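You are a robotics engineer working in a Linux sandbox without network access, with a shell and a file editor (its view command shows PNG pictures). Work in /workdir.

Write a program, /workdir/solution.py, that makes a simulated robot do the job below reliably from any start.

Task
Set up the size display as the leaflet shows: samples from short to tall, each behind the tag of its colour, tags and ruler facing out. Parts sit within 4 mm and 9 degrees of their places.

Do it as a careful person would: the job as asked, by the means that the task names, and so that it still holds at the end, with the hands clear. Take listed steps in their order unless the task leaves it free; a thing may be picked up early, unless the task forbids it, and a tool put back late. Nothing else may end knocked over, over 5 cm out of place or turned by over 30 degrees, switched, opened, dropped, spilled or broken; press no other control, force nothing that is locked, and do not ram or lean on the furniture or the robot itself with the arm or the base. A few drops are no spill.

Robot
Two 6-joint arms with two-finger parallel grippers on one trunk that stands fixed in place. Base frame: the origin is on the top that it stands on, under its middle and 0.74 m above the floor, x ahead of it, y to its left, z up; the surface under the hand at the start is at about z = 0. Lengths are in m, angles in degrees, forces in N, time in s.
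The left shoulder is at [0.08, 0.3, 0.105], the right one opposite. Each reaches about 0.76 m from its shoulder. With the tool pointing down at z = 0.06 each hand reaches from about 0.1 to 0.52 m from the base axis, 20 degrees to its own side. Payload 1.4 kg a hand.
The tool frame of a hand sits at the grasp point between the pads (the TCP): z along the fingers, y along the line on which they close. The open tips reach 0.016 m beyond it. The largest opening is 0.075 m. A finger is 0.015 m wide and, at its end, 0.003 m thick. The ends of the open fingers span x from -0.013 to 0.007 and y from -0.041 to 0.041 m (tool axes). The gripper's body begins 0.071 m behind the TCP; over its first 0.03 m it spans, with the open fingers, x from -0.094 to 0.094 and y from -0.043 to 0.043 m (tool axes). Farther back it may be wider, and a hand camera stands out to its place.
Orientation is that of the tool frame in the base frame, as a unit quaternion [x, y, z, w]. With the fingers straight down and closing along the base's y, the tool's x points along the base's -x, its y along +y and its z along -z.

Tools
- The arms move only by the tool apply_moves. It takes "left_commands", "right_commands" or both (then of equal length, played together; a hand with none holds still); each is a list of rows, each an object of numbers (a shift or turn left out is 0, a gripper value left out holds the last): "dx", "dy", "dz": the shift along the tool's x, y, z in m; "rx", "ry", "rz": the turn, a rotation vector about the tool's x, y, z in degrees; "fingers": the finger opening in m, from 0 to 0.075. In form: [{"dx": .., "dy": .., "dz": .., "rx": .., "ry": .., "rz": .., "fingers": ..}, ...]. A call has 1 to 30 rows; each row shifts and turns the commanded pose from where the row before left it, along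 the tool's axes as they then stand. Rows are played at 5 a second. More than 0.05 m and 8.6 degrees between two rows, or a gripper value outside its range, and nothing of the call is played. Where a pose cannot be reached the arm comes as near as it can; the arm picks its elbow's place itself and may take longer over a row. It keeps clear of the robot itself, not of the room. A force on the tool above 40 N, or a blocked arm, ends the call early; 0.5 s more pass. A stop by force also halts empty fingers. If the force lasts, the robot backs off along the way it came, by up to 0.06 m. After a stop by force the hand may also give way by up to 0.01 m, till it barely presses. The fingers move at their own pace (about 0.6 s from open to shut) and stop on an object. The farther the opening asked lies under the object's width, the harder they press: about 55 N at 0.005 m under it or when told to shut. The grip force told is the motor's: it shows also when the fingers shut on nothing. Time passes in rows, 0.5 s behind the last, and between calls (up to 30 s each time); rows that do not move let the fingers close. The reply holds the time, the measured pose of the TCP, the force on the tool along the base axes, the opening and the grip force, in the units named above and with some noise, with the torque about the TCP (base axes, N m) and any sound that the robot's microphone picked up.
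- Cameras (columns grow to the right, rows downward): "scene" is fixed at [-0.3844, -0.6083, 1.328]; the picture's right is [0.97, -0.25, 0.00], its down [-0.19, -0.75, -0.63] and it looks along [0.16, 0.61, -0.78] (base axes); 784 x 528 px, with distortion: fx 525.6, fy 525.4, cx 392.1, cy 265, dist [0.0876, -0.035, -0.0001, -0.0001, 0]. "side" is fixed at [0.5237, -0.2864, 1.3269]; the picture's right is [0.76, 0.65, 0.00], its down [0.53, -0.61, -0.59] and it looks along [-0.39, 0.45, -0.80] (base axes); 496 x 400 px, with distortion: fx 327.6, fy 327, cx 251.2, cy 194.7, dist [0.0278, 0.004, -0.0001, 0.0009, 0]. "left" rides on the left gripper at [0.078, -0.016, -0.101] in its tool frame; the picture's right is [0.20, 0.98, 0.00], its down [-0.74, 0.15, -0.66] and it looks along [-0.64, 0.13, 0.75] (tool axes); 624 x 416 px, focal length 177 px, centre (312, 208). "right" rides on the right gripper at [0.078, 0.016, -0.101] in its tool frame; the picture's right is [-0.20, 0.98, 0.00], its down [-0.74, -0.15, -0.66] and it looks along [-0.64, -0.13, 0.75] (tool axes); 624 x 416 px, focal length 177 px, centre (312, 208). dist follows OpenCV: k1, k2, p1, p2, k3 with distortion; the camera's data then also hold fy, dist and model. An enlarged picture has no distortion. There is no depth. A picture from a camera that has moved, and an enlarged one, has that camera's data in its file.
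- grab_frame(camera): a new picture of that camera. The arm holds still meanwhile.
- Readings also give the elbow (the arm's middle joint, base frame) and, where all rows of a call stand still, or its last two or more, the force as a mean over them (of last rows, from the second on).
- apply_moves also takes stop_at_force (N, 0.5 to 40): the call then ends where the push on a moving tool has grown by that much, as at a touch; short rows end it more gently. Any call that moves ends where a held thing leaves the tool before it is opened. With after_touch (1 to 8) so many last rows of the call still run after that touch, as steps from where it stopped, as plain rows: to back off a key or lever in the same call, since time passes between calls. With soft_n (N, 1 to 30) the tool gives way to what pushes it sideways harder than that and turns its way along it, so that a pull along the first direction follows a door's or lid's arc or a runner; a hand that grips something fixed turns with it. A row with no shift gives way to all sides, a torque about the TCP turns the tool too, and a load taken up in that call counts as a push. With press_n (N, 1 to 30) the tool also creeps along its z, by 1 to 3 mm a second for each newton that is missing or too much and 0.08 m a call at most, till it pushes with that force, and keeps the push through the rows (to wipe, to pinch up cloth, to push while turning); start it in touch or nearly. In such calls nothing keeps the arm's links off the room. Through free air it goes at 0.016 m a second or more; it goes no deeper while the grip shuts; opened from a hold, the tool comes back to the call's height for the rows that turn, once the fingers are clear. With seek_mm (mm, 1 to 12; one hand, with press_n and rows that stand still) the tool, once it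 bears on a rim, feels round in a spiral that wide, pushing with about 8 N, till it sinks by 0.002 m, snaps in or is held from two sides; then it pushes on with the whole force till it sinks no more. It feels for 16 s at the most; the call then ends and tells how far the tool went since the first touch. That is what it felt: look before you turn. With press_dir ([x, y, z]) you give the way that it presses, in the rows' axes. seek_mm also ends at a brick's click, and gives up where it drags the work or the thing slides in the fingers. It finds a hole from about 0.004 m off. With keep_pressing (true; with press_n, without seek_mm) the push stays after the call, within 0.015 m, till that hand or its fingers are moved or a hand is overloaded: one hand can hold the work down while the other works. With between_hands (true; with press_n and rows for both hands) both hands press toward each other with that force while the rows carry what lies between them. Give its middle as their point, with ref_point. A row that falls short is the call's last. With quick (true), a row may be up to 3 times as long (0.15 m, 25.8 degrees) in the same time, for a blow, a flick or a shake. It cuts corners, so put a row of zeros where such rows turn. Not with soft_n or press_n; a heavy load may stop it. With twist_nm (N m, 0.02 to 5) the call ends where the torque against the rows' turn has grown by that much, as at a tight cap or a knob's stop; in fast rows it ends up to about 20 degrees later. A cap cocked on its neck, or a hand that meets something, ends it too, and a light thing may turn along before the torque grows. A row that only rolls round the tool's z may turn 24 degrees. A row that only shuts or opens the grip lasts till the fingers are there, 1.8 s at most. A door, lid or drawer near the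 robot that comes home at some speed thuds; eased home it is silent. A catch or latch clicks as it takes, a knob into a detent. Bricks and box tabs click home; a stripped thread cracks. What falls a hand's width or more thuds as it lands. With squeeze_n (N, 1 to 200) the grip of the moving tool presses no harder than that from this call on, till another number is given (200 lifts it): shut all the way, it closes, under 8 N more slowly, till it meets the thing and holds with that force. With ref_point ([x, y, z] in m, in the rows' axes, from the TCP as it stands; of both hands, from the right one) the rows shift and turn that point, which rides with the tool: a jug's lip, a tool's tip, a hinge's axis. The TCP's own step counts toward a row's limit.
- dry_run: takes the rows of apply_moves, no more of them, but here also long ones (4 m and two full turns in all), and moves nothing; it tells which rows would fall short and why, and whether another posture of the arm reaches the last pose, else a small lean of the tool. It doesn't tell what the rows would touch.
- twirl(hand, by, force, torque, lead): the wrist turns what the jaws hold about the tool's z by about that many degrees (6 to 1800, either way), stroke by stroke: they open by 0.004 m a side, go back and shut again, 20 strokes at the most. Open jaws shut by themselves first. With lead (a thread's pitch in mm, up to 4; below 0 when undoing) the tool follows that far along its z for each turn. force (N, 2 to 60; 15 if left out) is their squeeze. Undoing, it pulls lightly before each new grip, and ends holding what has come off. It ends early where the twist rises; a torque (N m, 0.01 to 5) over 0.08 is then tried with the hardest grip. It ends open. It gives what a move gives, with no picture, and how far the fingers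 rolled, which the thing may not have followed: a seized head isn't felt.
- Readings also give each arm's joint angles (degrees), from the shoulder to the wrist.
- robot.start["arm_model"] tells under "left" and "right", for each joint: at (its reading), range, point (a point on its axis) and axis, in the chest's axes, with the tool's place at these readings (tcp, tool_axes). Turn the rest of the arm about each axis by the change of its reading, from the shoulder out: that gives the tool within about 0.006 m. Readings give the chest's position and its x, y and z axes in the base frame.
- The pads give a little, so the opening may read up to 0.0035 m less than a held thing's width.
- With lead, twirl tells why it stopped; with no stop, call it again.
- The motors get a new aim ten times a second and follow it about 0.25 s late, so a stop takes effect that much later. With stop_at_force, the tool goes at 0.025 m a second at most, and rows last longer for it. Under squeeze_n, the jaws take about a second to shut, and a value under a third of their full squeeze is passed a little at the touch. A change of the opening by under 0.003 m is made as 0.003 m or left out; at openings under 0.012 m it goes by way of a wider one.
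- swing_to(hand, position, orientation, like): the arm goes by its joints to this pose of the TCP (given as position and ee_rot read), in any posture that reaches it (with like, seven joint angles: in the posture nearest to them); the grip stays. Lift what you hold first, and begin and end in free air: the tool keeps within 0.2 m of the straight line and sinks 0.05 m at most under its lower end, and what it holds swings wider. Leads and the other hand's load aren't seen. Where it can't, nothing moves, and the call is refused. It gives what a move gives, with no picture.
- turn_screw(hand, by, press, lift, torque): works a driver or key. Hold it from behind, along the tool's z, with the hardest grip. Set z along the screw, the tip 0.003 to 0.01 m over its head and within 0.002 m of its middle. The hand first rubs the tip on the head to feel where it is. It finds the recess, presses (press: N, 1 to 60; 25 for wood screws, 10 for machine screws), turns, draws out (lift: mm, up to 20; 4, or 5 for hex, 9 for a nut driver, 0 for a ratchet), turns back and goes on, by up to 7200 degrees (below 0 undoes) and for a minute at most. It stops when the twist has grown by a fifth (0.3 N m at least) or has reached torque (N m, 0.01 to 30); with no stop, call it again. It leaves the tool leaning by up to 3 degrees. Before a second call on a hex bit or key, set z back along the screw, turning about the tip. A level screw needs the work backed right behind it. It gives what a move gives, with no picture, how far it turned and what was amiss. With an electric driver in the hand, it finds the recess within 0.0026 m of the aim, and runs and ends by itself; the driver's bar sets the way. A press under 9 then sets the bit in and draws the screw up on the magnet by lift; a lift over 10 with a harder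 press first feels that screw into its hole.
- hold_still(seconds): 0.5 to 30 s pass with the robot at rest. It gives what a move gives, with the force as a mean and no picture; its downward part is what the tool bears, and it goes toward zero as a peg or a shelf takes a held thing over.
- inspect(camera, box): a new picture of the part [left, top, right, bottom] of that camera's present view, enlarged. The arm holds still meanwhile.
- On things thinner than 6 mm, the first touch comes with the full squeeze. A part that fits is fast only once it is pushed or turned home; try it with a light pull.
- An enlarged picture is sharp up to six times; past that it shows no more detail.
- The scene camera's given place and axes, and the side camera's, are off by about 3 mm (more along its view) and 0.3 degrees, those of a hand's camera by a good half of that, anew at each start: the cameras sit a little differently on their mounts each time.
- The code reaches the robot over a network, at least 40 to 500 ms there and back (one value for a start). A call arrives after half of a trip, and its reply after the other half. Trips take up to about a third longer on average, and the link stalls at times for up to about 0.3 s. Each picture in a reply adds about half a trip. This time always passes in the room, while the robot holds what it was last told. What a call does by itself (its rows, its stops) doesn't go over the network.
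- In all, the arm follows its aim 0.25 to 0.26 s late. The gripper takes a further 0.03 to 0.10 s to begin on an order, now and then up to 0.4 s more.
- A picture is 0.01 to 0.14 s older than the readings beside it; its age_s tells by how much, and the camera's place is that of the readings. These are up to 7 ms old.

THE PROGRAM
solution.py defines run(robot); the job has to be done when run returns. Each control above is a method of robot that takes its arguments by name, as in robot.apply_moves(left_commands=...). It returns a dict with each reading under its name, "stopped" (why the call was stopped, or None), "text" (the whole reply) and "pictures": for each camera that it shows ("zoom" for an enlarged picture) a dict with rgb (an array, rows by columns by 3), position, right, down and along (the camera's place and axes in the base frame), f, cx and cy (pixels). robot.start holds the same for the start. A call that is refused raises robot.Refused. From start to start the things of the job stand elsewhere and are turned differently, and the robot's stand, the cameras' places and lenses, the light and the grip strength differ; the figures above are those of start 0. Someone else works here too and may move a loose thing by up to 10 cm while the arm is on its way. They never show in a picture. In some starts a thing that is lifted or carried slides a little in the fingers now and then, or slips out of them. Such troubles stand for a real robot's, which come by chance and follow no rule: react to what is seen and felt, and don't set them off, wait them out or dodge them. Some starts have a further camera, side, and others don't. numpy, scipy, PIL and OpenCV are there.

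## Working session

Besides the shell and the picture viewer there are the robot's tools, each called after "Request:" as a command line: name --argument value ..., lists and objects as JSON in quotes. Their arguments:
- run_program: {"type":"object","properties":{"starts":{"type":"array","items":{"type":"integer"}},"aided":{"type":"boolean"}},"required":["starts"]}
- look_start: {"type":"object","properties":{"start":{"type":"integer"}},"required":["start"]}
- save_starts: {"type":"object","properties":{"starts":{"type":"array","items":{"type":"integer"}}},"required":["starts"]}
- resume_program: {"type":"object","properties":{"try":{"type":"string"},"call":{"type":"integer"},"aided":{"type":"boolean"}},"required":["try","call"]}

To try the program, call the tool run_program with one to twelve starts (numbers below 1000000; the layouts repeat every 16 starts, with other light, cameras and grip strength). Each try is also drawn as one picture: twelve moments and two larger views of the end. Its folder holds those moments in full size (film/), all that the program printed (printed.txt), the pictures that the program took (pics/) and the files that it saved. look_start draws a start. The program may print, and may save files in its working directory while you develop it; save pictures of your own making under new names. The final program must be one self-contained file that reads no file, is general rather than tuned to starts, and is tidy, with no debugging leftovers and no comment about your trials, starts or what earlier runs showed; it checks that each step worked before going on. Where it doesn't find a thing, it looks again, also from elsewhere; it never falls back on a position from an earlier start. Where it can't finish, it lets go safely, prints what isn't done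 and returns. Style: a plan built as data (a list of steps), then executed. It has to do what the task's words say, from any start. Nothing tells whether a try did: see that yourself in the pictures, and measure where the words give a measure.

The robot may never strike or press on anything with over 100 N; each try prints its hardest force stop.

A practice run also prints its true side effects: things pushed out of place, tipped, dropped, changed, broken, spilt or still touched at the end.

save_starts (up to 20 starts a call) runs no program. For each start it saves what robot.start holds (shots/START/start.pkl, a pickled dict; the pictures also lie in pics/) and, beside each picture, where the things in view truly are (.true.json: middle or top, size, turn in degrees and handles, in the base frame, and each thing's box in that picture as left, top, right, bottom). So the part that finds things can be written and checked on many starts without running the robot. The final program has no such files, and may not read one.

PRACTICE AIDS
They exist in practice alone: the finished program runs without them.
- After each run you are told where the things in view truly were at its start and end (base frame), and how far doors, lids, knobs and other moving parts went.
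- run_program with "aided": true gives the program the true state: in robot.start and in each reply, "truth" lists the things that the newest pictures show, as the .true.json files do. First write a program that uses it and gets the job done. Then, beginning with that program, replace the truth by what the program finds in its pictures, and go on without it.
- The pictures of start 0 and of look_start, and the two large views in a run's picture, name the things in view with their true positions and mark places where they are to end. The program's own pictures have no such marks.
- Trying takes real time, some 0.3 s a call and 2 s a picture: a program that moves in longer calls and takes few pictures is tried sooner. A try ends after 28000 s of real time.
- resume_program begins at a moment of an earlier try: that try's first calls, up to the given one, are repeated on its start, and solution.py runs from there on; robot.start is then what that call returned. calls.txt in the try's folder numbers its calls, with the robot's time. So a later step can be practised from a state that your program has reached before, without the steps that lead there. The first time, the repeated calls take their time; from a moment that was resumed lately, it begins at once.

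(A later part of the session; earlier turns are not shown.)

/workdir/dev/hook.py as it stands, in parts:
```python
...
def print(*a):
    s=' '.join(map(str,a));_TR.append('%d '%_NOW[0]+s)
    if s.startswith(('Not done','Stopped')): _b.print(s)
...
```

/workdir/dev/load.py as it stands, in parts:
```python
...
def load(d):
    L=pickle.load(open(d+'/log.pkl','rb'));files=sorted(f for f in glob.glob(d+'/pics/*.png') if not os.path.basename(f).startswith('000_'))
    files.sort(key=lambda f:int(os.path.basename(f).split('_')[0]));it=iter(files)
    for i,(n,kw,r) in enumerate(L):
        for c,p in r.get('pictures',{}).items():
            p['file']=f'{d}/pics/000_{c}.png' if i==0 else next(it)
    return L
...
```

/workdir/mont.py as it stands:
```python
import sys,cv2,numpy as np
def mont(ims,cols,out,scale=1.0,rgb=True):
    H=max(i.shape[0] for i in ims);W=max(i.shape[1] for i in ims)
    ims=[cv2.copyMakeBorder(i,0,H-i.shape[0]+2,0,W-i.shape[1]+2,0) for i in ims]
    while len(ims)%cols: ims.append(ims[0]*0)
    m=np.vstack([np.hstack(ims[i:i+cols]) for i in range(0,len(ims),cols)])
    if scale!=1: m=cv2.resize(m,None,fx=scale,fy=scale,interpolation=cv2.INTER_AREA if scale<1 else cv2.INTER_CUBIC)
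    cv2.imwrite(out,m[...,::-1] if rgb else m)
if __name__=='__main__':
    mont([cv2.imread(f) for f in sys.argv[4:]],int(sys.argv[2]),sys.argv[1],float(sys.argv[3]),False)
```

```bash
cd /workdir/runs; for s in 130 132 134 136 139 140 141; do echo == $s; grep -E "DROP|identify|again" 025_start$s/trace.txt | cut -c1-230 | head -14; done
```

```text
== 130
408   DROP plinth [172.3 153.9  40.1] 60
436   identify plinth [0.87, 0.87, 0.4, 0.41, 0.87, 0.87, 0.86, 0.86, 0.86, 0.87, 0.86, 0.84, 0.81, 0.35, 0.84, 0.84, 0.84, 0.42, 0.15, 0.22, 0.25, 0.19] [172.1 149.   14.6] 1
608   DROP match case [226.1 -50.1  34.5] 30
640   identify match case [0.77, 0.77, 0.77, 0.77, 0.75, 0.75, 0.77, 0.74, 0.76, 0.74, 0.77, 0.74, 0.73, 0.24, 0.74, 0.74, 0.74, 0.73, 0.76, 0.27, 0.32, 0.21] [224.5 -51.2  41.9] 0
779   DROP ruler [285.4 171.9 127. ] 20
811   identify ruler [0.11, 0.78, 0.17, 0.1, 0.08, 0.19, 0.2, 0.08, 0.13, 0.19, 0.12, 0.36, 0.28, 0.25, 0.79, 0.68, 0.25, 0.34, 0.08, 0.2, 0.78, 0.31] [332.5 175.1  51.2] 91
== 132
315   DROP plinth [359.8 544.7  31. ] 67
346   identify plinth [0.9, 0.9, 0.9, 0.9, 0.9, 0.9, 0.9, 0.2, 0.9, 0.9, 0.9, 0.9, 0.89, 0.86, 0.35, 0.9, 0.86, 0.86, 0.84, 0.84, 0.89, 0.84] [355.2 537.1  14.6] 0
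567   DROP pill capsule [130.8  96.3  27.8] 102
599   identify pill capsule [0.34, 0.4, 0.72, 0.72, 0.4, 0.4, 0.73, 0.72, 0.72, 0.41, 0.73, 0.37, 0.73, 0.39, 0.4, 0.73, 0.73, 0.37, 0.37, 0.47, 0.38, 0.37] [164.   66.4  13. ] 88
920   DROP match case's tag [294.9 186.9  50.3] 25
948   identify match case's tag [0.18, 0.45, 0.43, 0.44, 0.42, 0.2, 0.41, 0.21, 0.18, 0.24, 0.18, 0.19, 0.39, 0.28, 0.59, 0.43, 0.6, 0.35, 0.15, 0.27, 0.22, 0.37] [291.2 224.5  19.8] 6
952   identify match case's tag [0.21, 0.63, 0.62, 0.62, 0.35, 0.44, 0.61, 0.32, 0.24, 0.61, 0.64, 0.14, 0.58, 0.38, 0.16, 0.17, 0.61, 0.2, 0.58, 0.22, 0.22, 0.18] [292.7 223.2  17. ] 3
968   identify match case's tag [0.07, 0.46, 0.45, 0.45, 0.44, 0.45, 0.28, 0.18, 0.45, 0.45, 0.45, 0.13, 0.41, 0.14, 0.29, 0.17, 0.47, 0.46, 0.44, 0.16, 0.12, 0.2] [292.7 223.3  18. ] 1
975   identify match case's tag [0.13, 0.54, 0.55, 0.55, 0.54, 0.57, 0.58, 0.17, 0.54, 0.56, 0.23, 0.15, 0.56, 0.93, 0.23, 0.59, 0.22, 0.26, 0.08, 0.19, 0.22, 0.56] [292.7 223.7  17. ] 90
== 134
354   DROP plinth [120.9 509.5  28.3] 200
388   identify plinth [0.88, 0.88, 0.88, 0.88, 0.88, 0.88, 0.88, 0.87, 0.88, 0.87, 0.87, 0.9, 0.2, 0.9, 0.21, 0.9, 0.26, 0.32, 0.89, 0.31, 0.33, 0.18] [113.6 511.3  13.5] 1
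== 136
237   identify plinth [0.93, 0.93, 0.93, 0.93, 0.93, 0.93, 0.93, 0.93, 0.93, 0.93, 0.93, 0.92, 0.92, 0.92, 0.57, 0.92, 0.39, 0.25, 0.92, 0.92, 0.92, 0.13] [457.2 645.4  14.5] 0
294   DROP plinth [333.8 636.3  30.5] 115
325   identify plinth [0.82, 0.44, 0.82, 0.15, 0.42, 0.37, 0.83, 0.38, 0.82, 0.82, 0.82, 0.66, 0.25, 0.42, 0.39, 0.6, 0.43, 0.24, 0.28, 0.46, 0.2, 0.6] [337.3 643.9  14. ] 1
631   identify pill capsule [0.82, 0.82, 0.82, 0.82, 0.82, 0.82, 0.82, 0.82, 0.82, 0.81, 0.81, 0.82, 0.82, 0.82, 0.28, 0.46, 0.31, 0.45, 0.82, 0.82, 0.82, 0.82] [524.1  58.6  33.5] 0
726   DROP monocular [346.4 309.1  91.7] 58
758   identify monocular [0.81, 0.82, 0.82, 0.82, 0.82, 0.82, 0.82, 0.81, 0.82, 0.82, 0.82, 0.81, 0.82, 0.81, 0.82, 0.82, 0.17, 0.81, 0.26, 0.32, 0.17, 0.81] [346.  307.8  49.3] 0
906   DROP key light's tag [356.3 286.5 112. ] 50
934   identify key light's tag [0.92, 0.92, 0.92, 0.92, 0.92, 0.92, 0.39, 0.39, 0.92, 0.38, 0.92, 0.92, 0.92, 0.92, 0.92, 0.42, 0.43, 0.43, 0.92, 0.3, 0.43, 0.24] [317.6 261.6   2.7] 89
== 139
308   DROP plinth [505.  275.1  27.4] 86
340   identify plinth [0.46, 0.91, 0.91, 0.4, 0.39, 0.91, 0.91, 0.37, 0.91, 0.91, 0.91, 0.36, 0.36, 0.37, 0.27, 0.31, 0.9, 0.25, 0.36, 0.27, 0.33, 0.23] [502.2 275.4  14. ] 0
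687   DROP penlight [ 363.5 -172.9   60.8] 31
713   identify penlight [0.38, 0.29, 0.26, 0.76, 0.15, 0.34, 0.25, 0.17, 0.19, 0.15, 0.15, 0.35, 0.27, 0.43, 0.34, 0.26, 0.26, 0.2, 0.22, 0.18, 0.19, 0.18] [ 352.8 -220.    30.4] 87
787   DROP ruler [290.2 140.2  49.9] 25
820   identify ruler [0.91, 0.11, 0.09, 0.24, 0.3, 0.18, 0.12, 0.23, 0.17, 0.25, 0.23, 0.85, 0.38, 0.28, 0.27, 0.9, 0.43, 0.31, 0.29, 0.74, 0.36, 0.3] [275.4  56.    1.2] 90
== 140
281   DROP plinth [332.8 286.9  29. ] 76
309   identify plinth [0.84, 0.82, 0.82, 0.84, 0.82, 0.84, 0.84, 0.81, 0.83, 0.81, 0.83, 0.84, 0.85, 0.83, 0.83, 0.29, 0.4, 0.33, 0.83, 0.37, 0.77, 0.23] [331.4 272.3  14.2] 1
639   DROP match case [104.1 -78.4  36.6] 78
678   identify match case [0.33, 0.31, 0.28, 0.66, 0.65, 0.31, 0.35, 0.3, 0.66, 0.36, 0.22, 0.46, 0.7, 0.7, 0.56, 0.69, 0.45, 0.36, 0.69, 0.26, 0.69, 0.42] [  64.9 -104.8   13.6] 89
682   identify match case [0.48, 0.62, 0.28, 0.3, 0.47, 0.61, 0.38, 0.38, 0.45, 0.41, 0.62, 0.38, 0.72, 0.7, 0.72, 0.33, 0.29, 0.38, 0.39, 0.67, 0.24, 0.3] [  64.5 -104.7   12.7] 86
1022   DROP monocular's tag [248.9  61.8  64.8] 22
1059   identify monocular's tag [0.2, 0.0, 0.0, 0.0, 0.0, 0.0, 0.0, 0.0, 0.23, 0.07, 0.27, 0.0, 0.0, 0.24, 0.0, 0.36, 0.34, 0.24, 0.28, 0.12, 0.16, 0.23] [375.1  -4.4  48.5] 78
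1063   identify monocular's tag [0.24, 0.17, 0.0, 0.0, 0.0, 0.25, 0.23, 0.33, 0.1, 0.13, 0.19, 0.39, 0.3, 0.69, 0.37, 0.0, 0.0, 0.31, 0.48, 0.26, 0.27, 0.34] [329.4 -25.6  49.1] 17
1076   identify monocular's tag [0.21, 0.31, 0.29, 0.28, 0.23, 0.24, 0.3, 0.24, 0.32, 0.24, 0.3, 0.24, 0.36, 0.38, 0.45, 0.58, 0.34, 0.28, 0.4, 0.39, 0.45, 0.31] [239.5 162.6  16.3] 90
1080   identify monocular's tag [0.25, 0.2, 0.31, 0.23, 0.31, 0.2, 0.3, 0.16, 0.26, 0.2, 0.31, 0.32, 0.39, 0.51, 0.35, 0.45, 0.3, 0.35, 0.27, 0.34, 0.29, 0.89] [240.2 165.   15.3] 45
== 141
261   DROP plinth [346.4 662.8  41.2] 94
289   identify plinth [0.75, 0.73, 0.73, 0.31, 0.75, 0.72, 0.74, 0.74, 0.73, 0.74, 0.74, 0.67, 0.67, 0.61, 0.4, 0.61, 0.31, 0.44, 0.33, 0.61, 0.55, 0.61] [351.5 699.8  15.9] 1
583   DROP match case [179.3 204.9  28.9] 42
618   identify match case [0.77, 0.77, 0.77, 0.77, 0.77, 0.77, 0.77, 0.77, 0.77, 0.77, 0.77, 0.77, 0.3, 0.35, 0.31, 0.35, 0.27, 0.28, 0.37, 0.35, 0.31, 0.35] [178.9 207.3  40.6] 0
876   DROP match case's tag [301.4 190.8  46.8] 38
907   identify match case's tag [0.91, 0.9, 0.9, 0.91, 0.9, 0.91, 0.65, 0.21, 0.9, 0.66, 0.9, 0.87, 0.27, 0.4, 0.87, 0.33, 0.3, 0.37, 0.31, 0.34, 0.37, 0.37] [282.3 243.6   3.4] 90
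```

```bash
cd /workdir/runs; tail -22 025_start134/trace.txt | cut -c1-200; cd ../dev; cat load.py; python3 - <<'EOF'
import pickle,numpy as np
L=pickle.load(open('/workdir/runs/025_start134/log.pkl','rb'))
for i,(n,kw,r) in list(enumerate(L))[-9:]:
    print(i,n,r.get('left_joint angles'),r.get('left_position'),r.get('stopped'))
EOF
```

```text
         ~~~~~~^^^
  File "solution.py", line 1970, in place
    part.pose = self.insert() if seat.depth else self.set_down()
                ~~~~~~~~~~~^^
  File "solution.py", line 1907, in insert
    self.room(arm).go(arm.solve(entry.pose(HOVER) @ grip.tool))
    ~~~~~~~~~~~~~~~~~^^^^^^^^^^^^^^^^^^^^^^^^^^^^^^^^^^^^^^^^^^
  File "solution.py", line 1442, in go
    return self.arm.travel(self.route(goal))
                           ~~~~~~~~~~^^^^^^
  File "solution.py", line 1413, in route
    if progress(ends[:1], ends[1:])[0] == 1:
       ~~~~~~~~^^^^^^^^^^^^^^^^^^^^
  File "solution.py", line 1395, in progress
    step, t = np.repeat(np.arange(len(a)), counts), np.concatenate([np.arange(1, n + 1) / n for n in counts])
              ~~~~~~~~~^^^^^^^^^^^^^^^^^^^^^^^^^^^
    return _wrapfunc(a, 'repeat', repeats, axis=axis)
    return bound(*args, **kwds)
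ValueError: negative dimensions are not allowed

import sys,glob,pickle,os; sys.path.insert(0,'/workdir')
from lib import *
from mont import mont
np.set_printoptions(precision=3,suppress=True,linewidth=170)
def load(d):
    L=pickle.load(open(d+'/log.pkl','rb'));files=sorted(f for f in glob.glob(d+'/pics/*.png') if not os.path.basename(f).startswith('000_'))
    files.sort(key=lambda f:int(os.path.basename(f).split('_')[0]));it=iter(files)
    for i,(n,kw,r) in enumerate(L):
        for c,p in r.get('pictures',{}).items():
            p['file']=f'{d}/pics/000_{c}.png' if i==0 else next(it)
    return L
def rgb(p): return cv2.imread(p['file'])[...,::-1].copy()
def sdir(n): return glob.glob(f'/workdir/runs/01[01]_start{32+n}')[0]
def truth_of(L):
    out=[]
    for n,kw,r in L:
        for t in r.get('truth',[]) or []:
            if not any(o['name']==t['name'] and norm(np.subtract(o['centre'],t['centre']))<.01 for o in out): out.append(t)
    return out
def views_of(d):
    L=load(d)
    class R: start=L[0][2]
    arms={h:Arm(R,h) for h in SIDES};V=[];cmd={h:links(a.read)[-1] for h,a in arms.items()}
    for n,kw,r in L[1:]:
        if n=='apply_moves':
            for h,a in arms.items():
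                for row in kw.get(h+'_commands',[]): cmd[h]=cmd[h]@rowT(row)
                a.note(r);a.aim=joints_for(cmd[h])
        elif n in('grab_frame','inspect'):
            p=list(r['pictures'].values())[0];v=View(arms[kw['camera']],dict(p,rgb=rgb(p)));v.file=p['file'];V.append(v)
    for a in arms.values():
        W=[v.rgb for v in V if v.arm is a and v.f<200]
        if W: a.gains=whiteness(W)
    return arms,V,truth_of(L)
def draw(v,things,im=None,k=1):
    im=cv2.resize(v.rgb,None,fx=k,fy=k,interpolation=cv2.INTER_CUBIC) if im is None else im
    for t in things:
        P=apply(t.pose,t.shape.edges(apply(inv(t.pose),v.camera[:3,3]))[0]);h=v.hidden(P,[o for o in things if o is not t])
        for p,hh in zip(v.project(P),h):
            if v.inside(p): cv2.circle(im,tuple(((p*k-.5)*16).astype(int)),12,(255,0,255) if not hh else (0,200,255),-1,cv2.LINE_AA,4)
    return im
ORDER=['pill capsule','monocular','penlight','key light','match case']
def scene(n):
    arms,V,T=views_of(sdir(n));E,B=pickle.load(open(f'/workdir/tmp/cal{n}.pkl','rb'))
    for h,a in arms.items(): a.error=E[h]
    for v in V: v.locate()
    tb=[t for t in T if t['name']=='display board'][0];G=B@inv(standing(*tb['centre'][:2],tb['yaw']*DEG))
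    P=lambda t:G@standing(*t['centre'][:2],t['yaw']*DEG,t['foot_top_z'][0])
    th=[Thing('board',BOARD,B)];ru=[t for t in T if t['name']=='short ruler'][0];th.append(Thing('ruler',RULER,P(ru)))
    tags=sorted([t for t in T if t['name']=='size tag'],key=lambda t:-t['centre'][1])
    R=P(tags[0]);R=R@shift(.135-norm(np.subtract(tags[0]['centre'],ru['centre'])[:2]),0,-.012)
    for k,x in zip(ORDER,PLACES): th.append(Thing(k+' tag',TAGS[k],R@shift(x*MM,0,.012)))
    th.append(Thing('rack',RACK,R))
    for t in T:
        if t['name']=='plinth': th.append(Thing('plinth',PLINTH,P(t)))
        if t['name'] in SAMPLES: th.append(Thing(t['name'],SAMPLES[t['name']],P(t)))
    return arms,V,th
def crop(v,shape,pose,things=(),size=240,slack=3):
    eye=v.camera[:3,3];P=apply(pose,shape.edges(apply(inv(pose),eye))[0]);uv=v.project(P);keep=v.inside(uv,4);keep[keep]=~v.hidden(P[keep],things)
    off,_=v.find_edges(shape,pose,slack,things);c=v.project(apply(pose,shape.corners));c=c[v.inside(c,-100)] if v.inside(c,-100).any() else c
    m=(c.max(0)+c.min(0))/2;k=size/(np.ptp(c,axis=0).max()*1.25+12);A=np.array([[k,0,size/2-k*(m[0]-.5)-.5],[0,k,size/2-k*(m[1]-.5)-.5]])
    im=cv2.warpAffine(v.rgb,A,(size,size),flags=cv2.INTER_CUBIC);im=(255*(im/255)**.7).astype(np.uint8)
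    for p,o in zip(uv[keep],off): cv2.circle(im,tuple((((p-m)*k+size/2-.5)*16).astype(int)),18,(255,0,0) if np.isnan(o) else (0,255,0) if abs(o)<1.3 else (255,255,0),-1,cv2.LINE_AA,4)
    return im
def fake_scene(n):
    arms,V,th=scene(n);S=Scene.__new__(Scene);S.arms=list(arms.values());S.board=th[0];S.things=list(th)
    S.things+=[Thing('leaflet',LEAFLET,p,8*MM) for p in pickle.load(open(f'/workdir/tmp/leaf{n}.pkl','rb'))]
    pen=[t for t in th if t.name=='penlight'][0]
    W=[v for v in V if v.f<200]
    tray=settle(TRAY,V,best_oblong(votes(V,GRID+UP*.02,BROWN)*(norm(GRID-pen.pose[:3,3])<.16)*(th[[t.name for t in th].index('rack')].distance(GRID)>.005),TRAY),S.things,yaw=2*DEG);S.things.append(Thing('tray',TRAY,tray.pose))
    S.wide=W;S.map_clutter();return S,V
def moves(d,h='left'):
    L=load(d)
    class R: start=L[0][2]
    a=Arm(R,h);cmd=links(a.read)[-1];out=[]
    for i,(nm,kw,r) in enumerate(L):
        if nm=='apply_moves' and h+'_commands' in kw and 'refused' not in r:
            A=[joints_for(cmd)]
            for row in kw[h+'_commands']: cmd=cmd@rowT(row);A.append(joints_for(cmd))
            q0=a.read;a.note(r);out.append(dict(i=i,aims=np.array(A),q0=q0,q=a.read,kw=kw,r=r))
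            if r['stopped'] or any('out of reach' in k for k in r): cmd=links(a.read)[-1]
    return out
ALLSHAPES=dict(board=BOARD,rack=RACK,tray=TRAY,leaflet=LEAFLET,plinth=PLINTH,ruler=RULER,**SAMPLES,**{k+' tag':s for k,s in TAGS.items()})
def fits(d):
    L=load(d);F=pickle.load(open(d+'/fits.pkl','rb'))
    class R: start=L[0][2]
    for f in F:
        def mk(f=f):
            a=Arm(R,f['hand']);a.error=f['error'];a.gains=f['gains'];a.read=f['q'];a.aim=f['q']+f['pull'];a.width=f['width']
            k=f['call']
            while not L[k][2].get('pictures'): k-=1
            p=list(L[k][2]['pictures'].values())[0];return View(a,dict(p,rgb=rgb(p))),(ALLSHAPES[f['shape']] if isinstance(f['shape'],str) else Group([Thing(n,ALLSHAPES[n],P) for n,P in f['shape']])),[Thing(n,ALLSHAPES[n],P) for n,P in f['things']]
        f['make']=mk
    return F
def show_fit(f,pose=None,k=1):
    v,shape,things=f['make']();pose=f['pose'] if pose is None else pose;eye=v.camera[:3,3];P=apply(pose,shape.edges(apply(inv(pose),eye))[0]);uv=v.project(P);keep=v.inside(uv,4);keep[keep]=~v.hidden(P[keep],things)
    off,_=v.find_edges(shape,pose,4,things,f.get("lenient",False));im=(255*(cv2.resize(v.rgb,None,fx=k,fy=k)/255)**.7).astype(np.uint8)
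    for p,o in zip(uv[keep],off): cv2.circle(im,tuple(((p*k-.5)*16).astype(int)),28,(255,0,0) if np.isnan(o) else (0,255,0) if abs(o)<1.3 else (255,255,0),-1,cv2.LINE_AA,4)
    cv2.putText(im,'%d %s %.2f %d'%(f['call'],f['shape'] if isinstance(f['shape'],str) else f['shape'][0][0],f['support'],f['count']),(5,20),0,.7,(255,0,255),2);return im
def rowT(row): return twist([round(row.get(k,0),n)*u for k,u,n in zip(("dx","dy","dz","rx","ry","rz"),(1,1,1,DEG,DEG,DEG),(4,4,4,2,2,2))])
def notes(d): return pickle.load(open(d+'/notes.pkl','rb'))
def worker_of(d,note,L=None):
    L=L or load(d)
    class R: start=L[0][2]
    w=Worker(R)
    for a,s in zip(w.arms,note['arms']): a.__dict__.update(_c.deepcopy(s));a.command=links(a.aim)[-1]
    S=Scene.__new__(Scene);S.arms=w.arms;S.things=[Thing(n,ALLSHAPES[n],P.copy(),b) for n,P,b in note['things']];S.board=S.things[0];S.doubts=[]
    sh=GRID[::2,::2].shape[:2]+(50,);S.taken=np.unpackbits(note['taken'])[:np.prod(sh)].reshape(sh)>0;S.keep_clutter(True)
    w.scene=S;w.arm=w.arms[note['arm']=='right']
    if note['load']:
        n,tool,width,h,local,depth=note['load'];w.load=Load(Thing(n,ALLSHAPES[n]),Grip(w.arm,tool,width),Seat(S.like(ALLSHAPES[h])[0] if h else BENCH,local,depth),inv(tool));w.in_hand()
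    return w
import copy as _c
def all_views(d,note,lo=0,hi=10**9):
    L=load(d)
    class R: start=L[0][2]
    arms={h:Arm(R,h) for h in SIDES};V=[];cmd={h:links(a.read)[-1] for h,a in arms.items()}
    for a,s in zip(arms.values(),note['arms']): a.error=s['error'];a.gains=s['gains']
    for i,(n,kw,r) in enumerate(L):
        if i==0 or 'refused' in r: continue
        if i>hi: break
        if n=='swing_to':
            a=arms[kw['hand']];cmd[a.hand]=links(a.read)[-1];a.aim=a.read;a.note(r)
        elif n=='apply_moves':
            for h,a in arms.items():
                for row in kw.get(h+'_commands',[]): cmd[h]=cmd[h]@rowT(row)
                a.note(r)
                if r['stopped'] and h+'_commands' in kw: cmd[h]=links(a.read)[-1]
                a.aim=joints_for(cmd[h])
        elif n in('grab_frame','inspect') and i>=lo:
            p=list(r['pictures'].values())[0];v=View(arms[kw['camera']],dict(p,rgb=rgb(p)));v.call=i;v.file=p['file'];V.append(v)
    return V
520 apply_moves [37.3, 58.9, 0.0, 31.7, 68.8, 96.4, 22.3] [0.4895, -0.0245, 0.0585] None
521 apply_moves [37.5, 58.5, 0.0, 33.0, 68.6, 96.6, 22.3] [0.4864, -0.0236, 0.0556] None
522 apply_moves [37.6, 58.3, 0.0, 32.2, 69.4, 96.8, 22.4] [0.4856, -0.0235, 0.0614] None
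523 apply_moves [37.6, 58.7, 0.0, 32.5, 68.8, 96.9, 22.1] [0.4866, -0.0244, 0.0568] None
524 apply_moves [37.6, 59.1, 0.0, 31.8, 69.0, 96.9, 22.1] [0.4874, -0.0251, 0.0558] None
525 dry_run None None None
526 apply_moves [37.6, 64.4, 0.0, 18.7, 77.3, 96.9, 22.0] [0.4873, -0.0243, 0.0674] None
527 inspect None None None
528 swing_to [37.5, 64.3, 0.0, 17.3, 77.7, 96.8, 22.0] [0.4898, -0.025, 0.0752] None
```

```bash
cd /workdir/runs; sed -n '/DROP ruler/,$p' 025_start130/trace.txt | head -24 | cut -c1-220; echo; sed -n "/DROP match case's/,\$p" 025_start141/trace.txt | head -30 | cut -c1-220
```

```text
779   DROP ruler [285.4 171.9 127. ] 20
781   TROUBLE test drop
797    glimpses [(0.08, [323.0, 189.0, 30.0]), (0.06, [410.0, 160.0, 30.0])]
811   identify ruler [0.11, 0.78, 0.17, 0.1, 0.08, 0.19, 0.2, 0.08, 0.13, 0.19, 0.12, 0.36, 0.28, 0.25, 0.79, 0.68, 0.25, 0.34, 0.08, 0.2, 0.78, 0.31] [332.5 175.1  51.2] 91
811   take ruler [253.3 197.9  52.7] left 8.88 88 28 True
817    see ruler 0.92 47 [ 0.3 -0.4  1.1  0.1 -0.1  0. ] 0
822    land [ 0.2  0.3  4.1 -0.2 -0.1  0.1]
823    width 26.7 28.0
826    held 0.92 33 [-0.1  1.1  0.2 -0.1 -0.7 -0.1] True 0.92
826   entry 0.06 [-14.   0.   0.] [  0. -13.   0.] in tool [ 0.  1. -0.]
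827   TROUBLE the left arm has no clear way
827   entry 0.06 [-14.   0.   0.] [  0. -13.   0.] in tool [ 0.  1. -0.]
828   TROUBLE the left arm has no clear way
828   entry 0.06 [-14.   0.   0.] [  0. -13.   0.] in tool [ 0.  1. -0.]
829   TROUBLE the left arm has no clear way
829   TROUBLE there is no room to set the ruler in
829   TROUBLE there is no room to set the ruler in
829   TROUBLE there is no room to set the ruler down
829   TROUBLE there is no room to set the ruler down
829   TROUBLE there is no room to set the ruler down
829   TROUBLE there is no room to set the ruler down
829   TROUBLE there is no room to set the ruler down
829   TROUBLE there is no room to set the ruler down
829   TROUBLE there is no room to set the ruler down

876   DROP match case's tag [301.4 190.8  46.8] 38
878   TROUBLE test drop
890    glimpses [(0.86, [282.0, 243.0, 2.0]), (0.38, [277.0, 241.0, 20.0])]
907   identify match case's tag [0.91, 0.9, 0.9, 0.91, 0.9, 0.91, 0.65, 0.21, 0.9, 0.66, 0.9, 0.87, 0.27, 0.4, 0.87, 0.33, 0.3, 0.37, 0.31, 0.34, 0.37, 0.37] [282.3 243.6   3.4] 90
907   take match case's tag [280.9 223.6   3.4] left 7.57 90 40 False
915    see match case's tag 1.0 25 [-0.  -1.5 -1.   0.1 -0.   0. ] 0
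920    land [ 1.6  0.8  2.3  0.  -0.1  0.1]
921    width 38.8 40.0
924    held 0.93 13 [ 0.1 -0.   0.1  0.1  0.  -0.2] True 0.93
924   TROUBLE there is no room to set the match case's tag down
925   TROUBLE there is no room to set the match case's tag down
926   TROUBLE there is no room to set the match case's tag down
927   TROUBLE there is no room to set the match case's tag in
929   TROUBLE there is no room to set the match case's tag in
930   TROUBLE there is no room to set the match case's tag in
931   TROUBLE there is no room to set the match case's tag in
932   TROUBLE there is no room to set the match case's tag in
933   TROUBLE there is no room to set the match case's tag in
934   TROUBLE there is no room to set the match case's tag down
934   TROUBLE there is no room to set the match case's tag down
934   TROUBLE there is no room to set the match case's tag down
934   TROUBLE there is no room to set the match case's tag down
934   TROUBLE there is no room to set the match case's tag down
934   TROUBLE there is no room to set the match case's tag down
934   TROUBLE there is no room to set the match case's tag down
934   TROUBLE there is no room to set the match case's tag down
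934   TROUBLE there is no room to set the match case's tag down
934   TROUBLE there is no room to set the match case's tag down
934   TROUBLE there is no room to set the match case's tag down
934   TROUBLE there is no room to set the match case's tag down
```

```bash
cd /workdir/runs; sed -n "/DROP monocular's/,/STEP/p" 025_start140/trace.txt | grep -v "^[0-9]*      " | cut -c1-150 | tail -42; ls 025_start139/film; cat ../dev/t_v.py
```

```text
1098    land [-0.1  0.9 -1.3 -0.3  0.1  0. ]
1099    width 34.7 36.0
1102    held 0.65 11 [ 0.6 -0.   0.5 -0.   0.1  0.1] True 0.65
1102   entry 0.09 [-18.   0.   0.] [  0. -13.   0.] in tool [ 0.  1. -0.]
1108    see tag rack 0.95 117 [ 1.   2.6  0.7 -0.1 -0.4 -0.1] 0
1109    held 0.65 20 [ 0.6  0.   0.9 -0.1 -0.   0.1] True 0.65
1109    see tag rack 0.86 67 [-0.3  0.6 -0.7  0.1  0.2  0.2] 0
1111    held 0.94 29 [ 0.6 -1.9  1.7  0.3 -0.4 -0. ] True 0.94
1111    see tag rack 0.85 52 [ 0.7  1.  -0.1 -0.  -0.  -0.3] 0
1123   TROUBLE the monocular's tag did not go in
1125   entry 0.07 [-18.   0.   0.] [  0. -13.   0.] in tool [0. 1. 0.]
1129    see tag rack 0.93 114 [12.   0.4  1.1 -0.1 -0.2 -0.4] 0
1133    see tag rack 0.94 117 [-0.  -0.3 -0.1 -0.1  0.   0.1] 0
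1134    held 0.97 30 [ 1.  -1.9  0.3  0.3  0.1  0. ] True 0.97
1134    see tag rack 0.64 51 [ 0.5  0.5  0.8 -0.1 -0.1  0.7] 0
1137    held 0.94 29 [ 0.9 -1.9  0.4  0.3  0.1 -0.1] True 0.94
1137    see tag rack 0.92 57 [ 0.2 -0.8 -1.6  0.   0.  -0.4] 0
1149   TROUBLE the monocular's tag did not go in
1151   entry 0.08 [-18.   0.   0.] [  0. -13.   0.] in tool [0. 1. 0.]
1155    see tag rack 0.93 115 [ 9.8  0.6  0.5 -0.  -0.1 -0.4] 0
1158    see tag rack 0.92 114 [ 0.4 -0.4  0.1 -0.  -0.   0.1] 0
1159    held 1.0 31 [ 1.1 -2.1  0.2  0.3  0.1  0.1] False 0.77
1159    see tag rack 0.83 67 [ 0.1 -0.2 -0.  -0.   0.1  0.1] 0
1161    held 0.97 30 [-0.   0.  -0.   0.  -0.  -0.1] True 0.97
1161    see tag rack 0.89 55 [-0.8 -0.9 -0.5  0.   0.1  0. ] 1
1191    see tag rack 0.91 81 [ 9.9  1.8  1.1  0.1  0.1 -0.3] 2
1191    see monocular's tag 0.97 33 [ 0.5  1.1  0.4 -0.1 -0.5  0.1] 0
1191   take monocular's tag [210.5 100.4  12.3] left 4.99 8 36 True
1203    see tag rack 0.89 144 [ 0.2 -2.8 -0.2  0.2 -0.5  0.4] 0
1204    see tag rack 0.91 86 [-0.2  0.2 -0.4 -0.   0.1  0. ] 0
1209    land [-0.6  0.9 -0.1 -0.3 -0.3  0.3]
1210    width 35.1 36.0
1213    held 1.0 25 [ 0.2  0.6 -0.2 -0.3 -0.4  0.4] True 1.0
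1213   entry 0.48 [18.  0.  0.] [ 0. 13.  0.] in tool [ 0. -1.  0.]
1219    see display board 0.96 266 [0.5 0.1 1.3 0.2 0.1 0.1] 0
1220    held 0.96 24 [ 0.   0.1  0.2 -0.2 -0.4  0.4] True 0.96
1220    see display board 0.89 121 [ 0.2  0.5 -0.2  0.1 -0.2 -0.2] 0
1223    held 1.0 25 [ 0.2  0.4 -0.1 -0.2 -0.4  0.3] True 1.0
1223    see display board 0.9 121 [ 1.6 -0.2  1.3  0.2 -0.2 -0.1] 0
1238    see display board 0.65 93 [-1.4 -0.2 -0.4 -0.1 -0.2  0.4] 0
1238    see monocular's tag 1.0 36 [ 0.2 -0.3 -0.1 -0.4  0.2 -0.7] 0
1238 STEP penlight's tag
00_0s.png
01_39s.png
02_81s.png
03_137s.png
04_229s.png
05_356s.png
06_508s.png
07_697s.png
08_907s.png
09_1123s.png
10_1314s.png
11_1531s.png
from load import *
# t_v.py run a b x y [half] : crops of views round a point
d='/workdir/runs/'+sys.argv[1];a,b=map(int,sys.argv[2:4]);p=np.array([float(sys.argv[4]),float(sys.argv[5]),.015]);h=float(sys.argv[6]) if len(sys.argv)>6 else .07
N=[n for n in notes(d) if n['call']<=a][-1];V=all_views(d,N,a,b);T=[]
for v in V:
    uv=v.project(p);s=h*v.f/norm(p-v.camera[:3,3]);k=150/s
    im=cv2.warpAffine(v.rgb,np.array([[k,0,150-k*uv[0]],[0,k,150-k*uv[1]]]),(300,300),flags=cv2.INTER_CUBIC);im=(255*(im/255)**.7).astype(np.uint8);cv2.putText(im,str(v.call),(3,15),0,.5,(255,0,255));T.append(im)
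while len(T)%5: T.append(T[0]*0)
cv2.imwrite('/workdir/tmp/a.png',np.vstack([np.hstack(T[i:i+5]) for i in range(0,len(T),5)])[...,::-1])
```

```bash
cd /workdir; sed -n 1,237p src/30_shapes.py | sed -n '95,237p'
```

```text
        steps = np.linspace(-0.75, 0.75, 6) if np.abs(along) @ half > 5 else [-0.3, 0, 0.3]
        rows += [((np.array([x, y, z]) + (out + t * along) * half) * MM, along, out) for t in steps]
    return rows


def round_rim(radius, z):
    return [((out * radius + UP * z) * MM, np.cross(UP, out), out) for out in Rod.spokes(np.arange(24) * np.pi / 12)]


def lattice(xs, ys, zs):
    return np.array(list(itertools.product(xs, ys, zs))) * MM


@dataclass
class Mark:
    """What tells one side of a part from the opposite: points on it that are lighter than some others, by this ratio at least."""
    out: tuple
    light: np.ndarray
    dark: np.ndarray
    ratio: float


@dataclass(eq=False)
class Shape:
    """A thing's pieces, around its upright axis with z = 0 at its foot, and the rims of the holes in its top."""
    solids: list
    rims: list = field(default_factory=list)
    turns: int = 1      # ways to stand that serve equally; 0 for a round thing
    holds: tuple = ()   # heights down to which the fingertips may come to take it (mm)
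    band: tuple = ()    # radius and height of the ring at which a round thing's first colour ends (mm)
    mark: Mark = None

    def __post_init__(self):
        self.corners = np.vstack([solid.corners for solid in self.solids])
        self.height = self.corners[:, Z].max()
        self.radius = norm(self.corners[:, :2]).max()
        self.colour, self.middle = self.solids[0].colour, UP * self.height / 2

    def turned(self, axis, angle):
        """A turn about the middle."""
        return shift(*self.middle) @ turn(axis, angle) @ shift(*-self.middle)

    def distance(self, points):
        return np.min([solid.distance(points) for solid in self.solids], axis=0)

    @cached_property
    def skin(self):
        """Points all over the surface, some 12 mm apart."""
        left = np.vstack([solid.wires for solid in self.solids])
        left, points = np.vstack([self.corners, left[self.distance(left) > -1 * MM]]), []
        while len(left):
            points.append(left[0])
            left = left[norm(left - left[0]) > 12 * MM]
        return np.array(points)

    def edges(self, eye):
        """Points, directions, ways out and inner colours (0 at a rim) of the edges that the eye sees."""
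        rows = [(*row, solid.colour) for solid in self.solids for row in solid.outline(eye)]
        rows += [(*row, 0) for row in self.rims if eye[Z] > self.height]
        points, _, out, _ = (np.array(column) for column in zip(*rows))
        keep = np.ones(len(points), bool)
        for solid in self.solids if len(self.solids) > 1 else ():
            keep &= ~solid.hides(eye, eye + 3 * (points + 1.0 * MM * out - eye), 0.0)
        rows = list(itertools.compress(rows, keep))
        if self.band and norm(eye[:2]) > 3 * self.radius:
            rows += [((out * self.band[0] + UP * self.band[1]) * MM, np.cross(UP, out), UP, self.colour)
                     for out in Rod.spokes(np.arctan2(eye[Y], eye[X]) + np.linspace(-0.8, 0.8, 10))]
        return [np.array(column) for column in zip(*rows)]


PLACES = [-85 + 53 * k for k in range(5)]      # along the board and the rack, from the ruler's end (mm)
RULER_PLACE = -135
BOARD = Shape([Block(320, 110, 0, 28, GREEN)],
              [row for x in PLACES for row in square_rim(x, 20, 37.15, 37.15, 28) + square_rim(x, -40, 37.1, 4.9, 28)]
              + square_rim(RULER_PLACE, 20, 28.9, 3.6, 28))
RACK = Shape([Block(320, 40, 0, 24, BROWN)], turns=2)
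RACK_SEATS = [shift(RULER_PLACE * MM, 0, 4 * MM)] + [shift(x * MM, 0, 12 * MM) for x in PLACES]
TRAY = Shape([Block(180, 100, 0, 20, BROWN)], turns=2)
LEAFLET = Shape([Block(420, 1, 0, 297, PRINT),     # the sheet and the easel behind it, before they lean back
                 Solid([(x * MM, y * MM, z * MM) for x in (-145, 145) for y, z in ((2, 5), (2, 292), (170, 90))])])
LEAFLET_LEAN = turn(X, -27 * DEG)
HOLE = Mark((0, 0, 1), lattice((-14, -11, 11, 14), (-14, -11, 11, 14), [28]), lattice(range(-6, 7, 4), range(-6, 7, 4), [28]), 1.5)
TICKS = Mark((0, -1, 0), lattice((10.5, 12), [-1.5], range(30, 160, 6)), lattice((2, 5), [-1.5], range(30, 160, 6)), 1.1)
LABEL = Mark((0, -1, 0), lattice(range(-12, 13, 6), [-2], (32, 34)), lattice(range(-12, 13, 6), [-2], (5, 9, 13.5)), 1.6)
PLINTH = Shape([Block(36, 36, 0, 28, BLACK)], round_rim(11.5, 28), turns=4, holds=(14,), mark=HOLE)
RULER = Shape([Block(28, 3, 0, 165, RED)], holds=(75, 95, 115), mark=TICKS)
SAMPLES = {     # from short to tall
    "key light": Shape([Rod(11, 0, 37, PURPLE), Rod(12.9, 42, 54, BLACK)], turns=0, holds=(37,), band=(11, 37.2)),
    "pill capsule": Shape([Rod(11, 0, 47, YELLOW), Rod(12, 48, 59, YELLOW), Rod(4, 59, 68, YELLOW)],
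                          turns=0, holds=(43,), band=(12.6, 47.6)),
    "match case": Shape([Rod(11, 0, 65, ORANGE), Rod(14.3, 66, 83, ORANGE)], turns=0, holds=(64,), band=(14.3, 66)),
    "monocular": Shape([Rod(11, 0, 28, TEAL), Rod(13, 34, 76, TEAL), Rod(10.6, 76, 88, BLACK), Rod(12.5, 92, 99, BLACK)],
                       turns=0, holds=(56,), band=(13, 76)),
    "penlight": Shape([Rod(11, 0, 28, BLUE), Rod(9.3, 34, 92, BLUE), Rod(12, 102, 122, BLACK)],
                      turns=0, holds=(101,), band=(9.3, 92.4)),
}
TAGS = {name: Shape([Block(36, 4, 0, 40, shape.colour)], holds=(20,), mark=LABEL) for name, shape in SAMPLES.items()}

# A finger, in mm: its outline in the tool's x and z, with its thickness there; and the gripper's body.
FINGER = [(-1, 16, 2.5), (11, 16, 2.5), (-15, 0, 4), (-33, -20, 11), (-58, -40, 19), (11, -55, 26), (-98, -53, 26),
          (-98, -70, 26), (11, -70, 26)]
FINGERS = {s: Solid([(x * MM, s * y * MM, z * MM) for x, z, thick in FINGER for y in (0, thick)]) for s in (-1, 1)}
BODY = Solid(lattice((-98, 11), (-50, 50), (-200, -62)))
UPPER_ARM = Shape([Block(78, 52, 0, 264, 0)])
FOREARM = Shape([Block(320, 70, -40, 100, 0)])
SHOULDER = Shape([Block(102, 42, -105, 43, 0)])
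MOUNTS = {"left": twist(np.r_[np.array([77.8, -16.2, -100.6]) * MM, np.array([-34.35, -27.95, 74.72]) * DEG]),
          "right": twist(np.r_[np.array([77.9, 16.3, -99.9]) * MM, np.array([-29.5, -36.25, 96.85]) * DEG])}


@dataclass(eq=False)
class Thing:
    name: str
    shape: Shape
    pose: np.ndarray = None
    berth: float = 0.0      # extra room to leave round it

    def distance(self, points):
        return self.shape.distance(apply(inv(self.pose), points))

    def hides(self, eye, points, margin):
        back = inv(self.pose)
        return np.any([solid.hides(apply(back, eye), apply(back, points), margin) for solid in self.shape.solids], axis=0)


class Group:
    """A holder and the things that stand in it, as one shape in the holder's frame."""

    def __init__(self, things):
        self.members = [Thing(thing.name, thing.shape, inv(things[0].pose) @ thing.pose) for thing in things]
        self.corners = np.vstack([apply(member.pose, member.shape.corners) for member in self.members])

    def edges(self, eye):
        rows = []
        for member in self.members:
            points, along, out, colours = member.shape.edges(apply(inv(member.pose), eye))
            points, along, out = apply(member.pose, points), along @ member.pose[:3, :3].T, out @ member.pose[:3, :3].T
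            keep = np.ones(len(points), bool)
            for other in self.members:
                if other is not member:
                    keep &= ~other.hides(eye, points + 2 * MM * unit(eye - points), 1 * MM)
            rows.append((points[keep], along[keep], out[keep], colours[keep]))
        return [np.concatenate(column) for column in zip(*rows)]
```

```bash
cd /workdir/dev; export OMP_NUM_THREADS=1; python3 t_v.py 025_start140 1025 1100 0.24 0.165 0.05; python3 - <<'EOF'
import cv2
a=cv2.imread('/workdir/tmp/a.png');print(a.shape)
b=cv2.imread('/workdir/runs/025_start139/film/11_1531s.png');print(b.shape)
EOF
```

```text
(900, 1500, 3)
(400, 640, 3)
```

View /workdir/tmp/a.png

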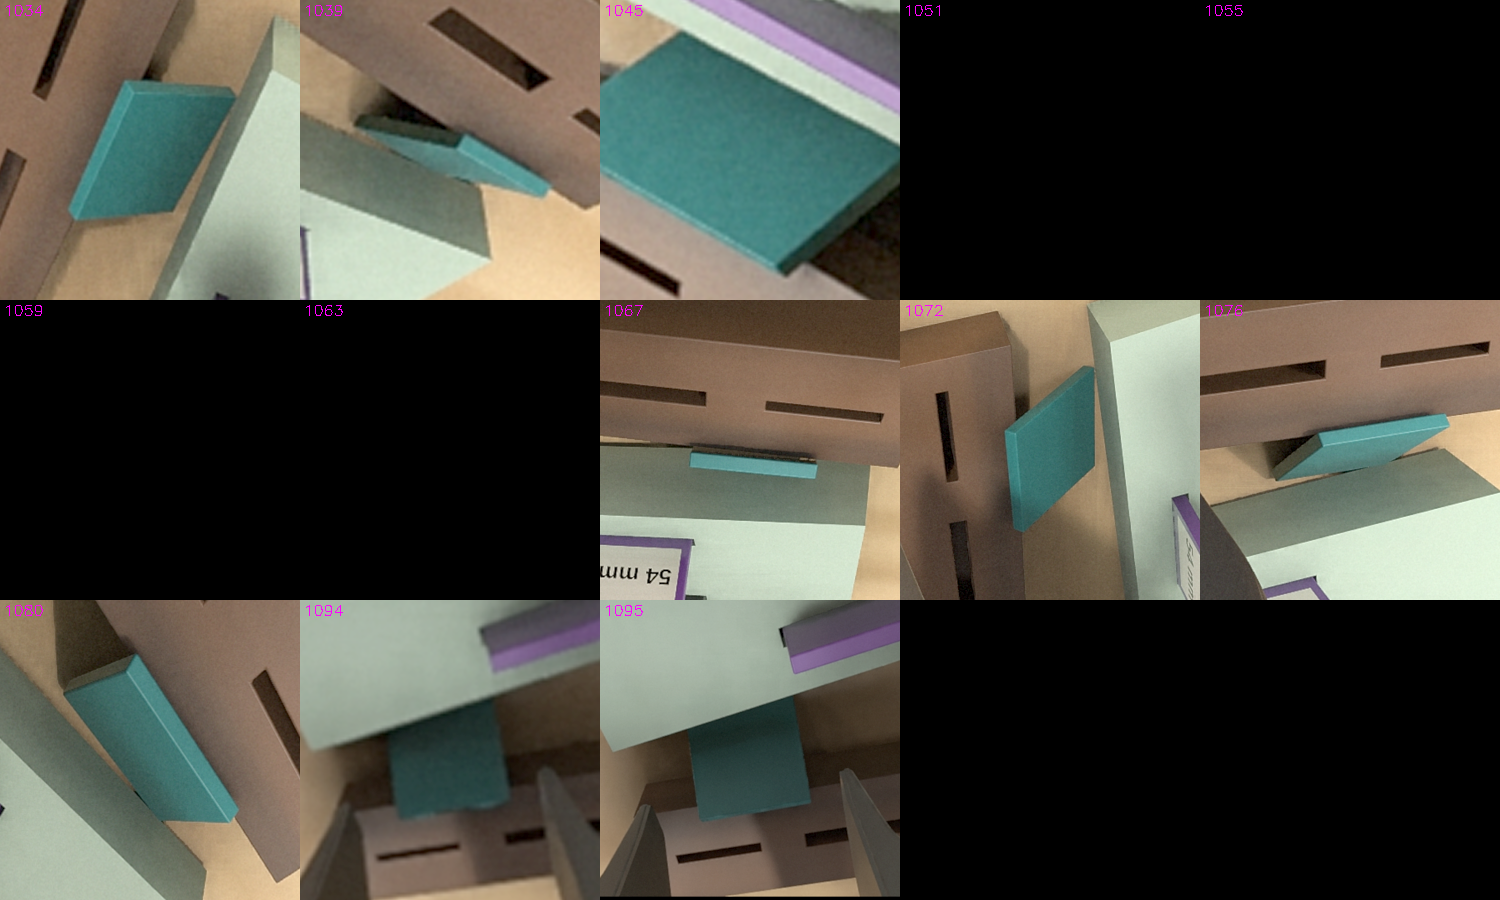

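View /workdir/runs/025_start139/film/11_1531s.png

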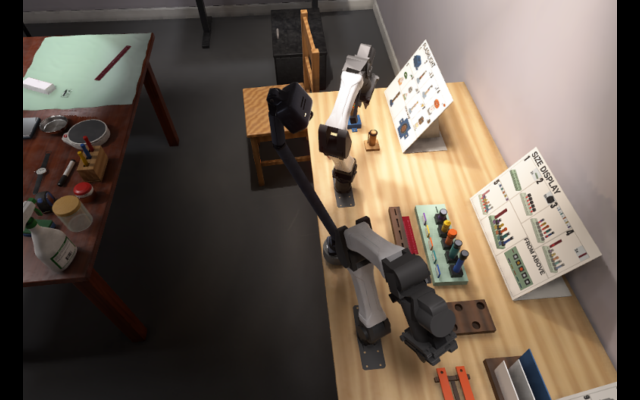

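```bash
cd /workdir/runs; sed -n "/STEP plinth 5/,/STEP key/p" 025_start136/trace.txt | grep -v "^[0-9]*      " | cut -c1-150 | head -30; cd ../dev; python3 - <<'EOF'
import pickle,numpy as np
L=pickle.load(open('/workdir/runs/025_start136/log.pkl','rb'))
for i,(n,kw,r) in list(enumerate(L))[462:512]:
    print(i,n,len(kw.get('left_commands',[])),r.get('left_joint angles'),r.get('left_position'),(r.get('text') or '')[:150].replace('\n',' ') if n=='dry_run' and 'fall short' in r['text'] else r.get('refused',''))
EOF
```

```text
466 STEP plinth 5
466   take plinth [137.7 409.6   0.3] left 3.45 16 36 True
473    see plinth 0.96 70 [ 0.9  0.1 -0.4  0.  -0.   0.5] 0
479   TROUBLE the left arm would meet the robot's body
479   take plinth [138.5 410.   -0.2] left 3.43 16 36 True
484    see plinth 0.82 74 [-1.2  1.8  0.4 -0.   0.1  0.3] 0
488   TROUBLE the left arm would meet the robot's body
488   take plinth [136.9 411.3   0.2] left 4.0 24 36 True
495   TROUBLE the left arm has no way past the robot's body
495   take plinth [136.9 411.3   0.2] left 4.27 8 36 True
499   TROUBLE the left arm stopped short (out of reach)
499   take plinth [136.9 411.3   0.2] left 4.84 8 36 True
504    see plinth 0.82 74 [-0.4 -0.1  0.1  0.2  0.   0.4] 0
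511    land [ 0.1 -0.8 -2.4 -0.1  0.4 -0. ]
512    width 35.0 36.0
515    held 0.86 59 [-0.1  1.3  0.3 -0.  -0.4 -0.2] True 0.86
515   entry 0.1 [-18.  18.   0.] [-9. -9.  0.] in tool [ 0.7 -0.7 -0.1]
521    see display board 0.85 153 [-1.3 -1.4 -0.8  0.1 -0.3  0.1] 0
522    held 0.96 66 [-0.3  1.3  0.4  0.1 -0.2 -0. ] True 0.96
522    see display board 0.79 89 [ 0.3 -0.2 -0.8 -0.1 -0.3  0.1] 0
525    held 0.93 64 [-0.3  1.3  0.4  0.1 -0.2 -0. ] True 0.93
525    see display board 0.81 85 [ 0.1 -0.5  0.1 -0.  -0.1 -0. ] 0
539    see display board 0.79 157 [ 0.8  1.5  0.4  0.3  0.2 -0.1] 0
539    see plinth 0.94 58 [ 0.   0.4 -0.6 -0.4 -0.1 -0.1] 0
539 STEP key light
462 apply_moves 2 [-20.7, 32.6, 0.0, 79.0, 66.6, 97.2, 67.2] [0.4441, 0.4241, 0.0492] 
463 apply_moves 1 [-20.7, 32.6, 0.0, 78.9, 66.6, 97.2, 67.2] [0.4442, 0.424, 0.0492] 
464 dry_run 8 None None 
465 apply_moves 8 [-24.5, 35.6, 0.0, 67.4, 74.9, 97.0, 63.2] [0.4457, 0.455, 0.0791] 
466 inspect 0 None None 
467 swing_to 0 [-24.4, 35.5, 0.0, 67.4, 74.8, 97.1, 63.3] [0.446, 0.455, 0.0793] 
468 dry_run 30 None None 
469 apply_moves 30 [-47.7, -35.1, 0.0, 128.1, 59.6, 66.0, -36.5] [0.2226, 0.4136, 0.142] 
470 dry_run 20 None None 
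471 apply_moves 20 [-57.8, -38.0, 0.0, 143.6, 63.9, 80.1, -39.6] [0.1251, 0.4016, 0.0605] 
472 grab_frame 0 None None 
473 inspect 0 None None 
474 dry_run 5 None None 
475 apply_moves 5 [-57.3, -37.4, 0.0, 143.8, 62.7, 80.2, -39.2] [0.1278, 0.4037, 0.0584] 
476 dry_run 8 None None left hand would fall short: row 2, 3, 4, 5 (row 2: the arm would meet the robot's body; short by 0.004 m and 0.0 degrees; no clear posture reaches the
477 apply_moves 1 [-57.3, -37.4, 0.0, 143.8, 62.7, 80.2, -39.2] [0.1277, 0.4036, 0.0584] 
478 dry_run 4 None None 
479 apply_moves 4 [-58.6, -37.9, 0.0, 142.7, 64.7, 80.3, -39.7] [0.1231, 0.4027, 0.0639] 
480 swing_to 0 [-58.7, -37.9, 0.0, 142.7, 64.7, 80.2, -39.8] [0.1232, 0.4028, 0.0639] 
481 dry_run 30 None None 
482 apply_moves 30 [-51.6, -35.1, 0.0, 142.3, 65.6, 104.0, 55.7] [0.1344, 0.402, 0.0606] 
483 grab_frame 0 None None 
484 inspect 0 None None 
485 apply_moves 5 [-53.2, -35.5, 0.0, 143.9, 63.9, 104.1, 54.5] [0.1305, 0.4036, 0.054] 
486 dry_run 7 None None left hand would fall short: row 4 (row 4: the arm would meet the robot's body; short by 0.003 m and 0.0 degrees; no clear posture reaches the last pos
487 apply_moves 1 [-53.2, -35.5, 0.0, 144.0, 63.9, 104.1, 54.5] [0.1305, 0.4035, 0.0539] 
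488 apply_moves 5 [-52.7, -35.2, 0.0, 142.2, 65.6, 103.8, 55.0] [0.1326, 0.4028, 0.061] 
489 swing_to 0 [-52.6, -35.1, 0.0, 142.2, 65.6, 103.8, 55.1] [0.1326, 0.4029, 0.061] 
490 dry_run 30 None None 
491 apply_moves 30 [-52.3, -42.7, 0.0, 138.4, 54.8, 83.3, -44.3] [0.163, 0.4516, 0.1077] 
492 dry_run 10 None None left hand would fall short: row 5, 6, 7 (row 5: the arm would meet the robot's body; short by 0.005 m and 1.0 degrees; no clear posture reaches the la
493 dry_run 8 None None left hand would fall short: row 5, 6 (row 5: the arm would meet the robot's body; short by 0.004 m and 1.0 degrees; no clear posture reaches the last 
494 dry_run 8 None None left hand would fall short: row 6, 7 (row 6: the arm would meet the robot's body; short by 0.014 m and 4.0 degrees; no clear posture reaches the last 
495 dry_run 8 None None left hand would fall short: row 5, 6 (row 5: the arm would meet the robot's body; short by 0.006 m and 2.0 degrees; no clear posture reaches the last 
496 swing_to 0 [-52.4, -42.6, 0.0, 138.4, 54.8, 83.4, -44.4] [0.1626, 0.4518, 0.1075] 
497 dry_run 8 None None left hand would fall short: row 6 (row 6: the arm would meet the robot's body; short by 0.003 m and 1.0 degrees; no clear posture reaches the last pos
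498 dry_run 8 None None 
499 apply_moves 8 [-51.4, -30.7, 0.0, 139.8, 64.3, 86.2, -33.1] [0.1293, 0.4079, 0.0642] 
500 swing_to 0 [-51.5, -30.7, 0.0, 139.8, 64.2, 86.2, -33.2] [0.1295, 0.4081, 0.0642] 
501 dry_run 29 None None 
502 apply_moves 29 [-61.4, -29.4, 0.0, 139.6, 66.6, 96.7, 47.5] [0.1313, 0.4039, 0.0628] 
503 grab_frame 0 None None 
504 inspect 0 None None 
505 apply_moves 5 [-60.5, -29.2, 0.0, 140.8, 65.1, 97.2, 48.4] [0.1322, 0.4038, 0.0566] 
506 dry_run 7 None None 
507 apply_moves 7 [-61.0, -28.4, 0.0, 144.7, 60.1, 96.9, 47.9] [0.1318, 0.4043, 0.038] 
508 apply_moves 4 [-61.0, -28.4, 0.0, 144.7, 60.1, 96.9, 47.9] [0.1317, 0.4042, 0.0379] 
509 apply_moves 4 [-60.9, -28.3, 0.0, 144.8, 60.0, 96.9, 47.9] [0.132, 0.4042, 0.0375] 
510 apply_moves 4 [-60.9, -28.3, 0.0, 144.8, 60.0, 96.9, 47.9] [0.132, 0.4042, 0.0375] 
511 apply_moves 4 [-61.1, -27.9, 0.0, 144.8, 59.8, 96.9, 47.9] [0.132, 0.405, 0.0367] 
```

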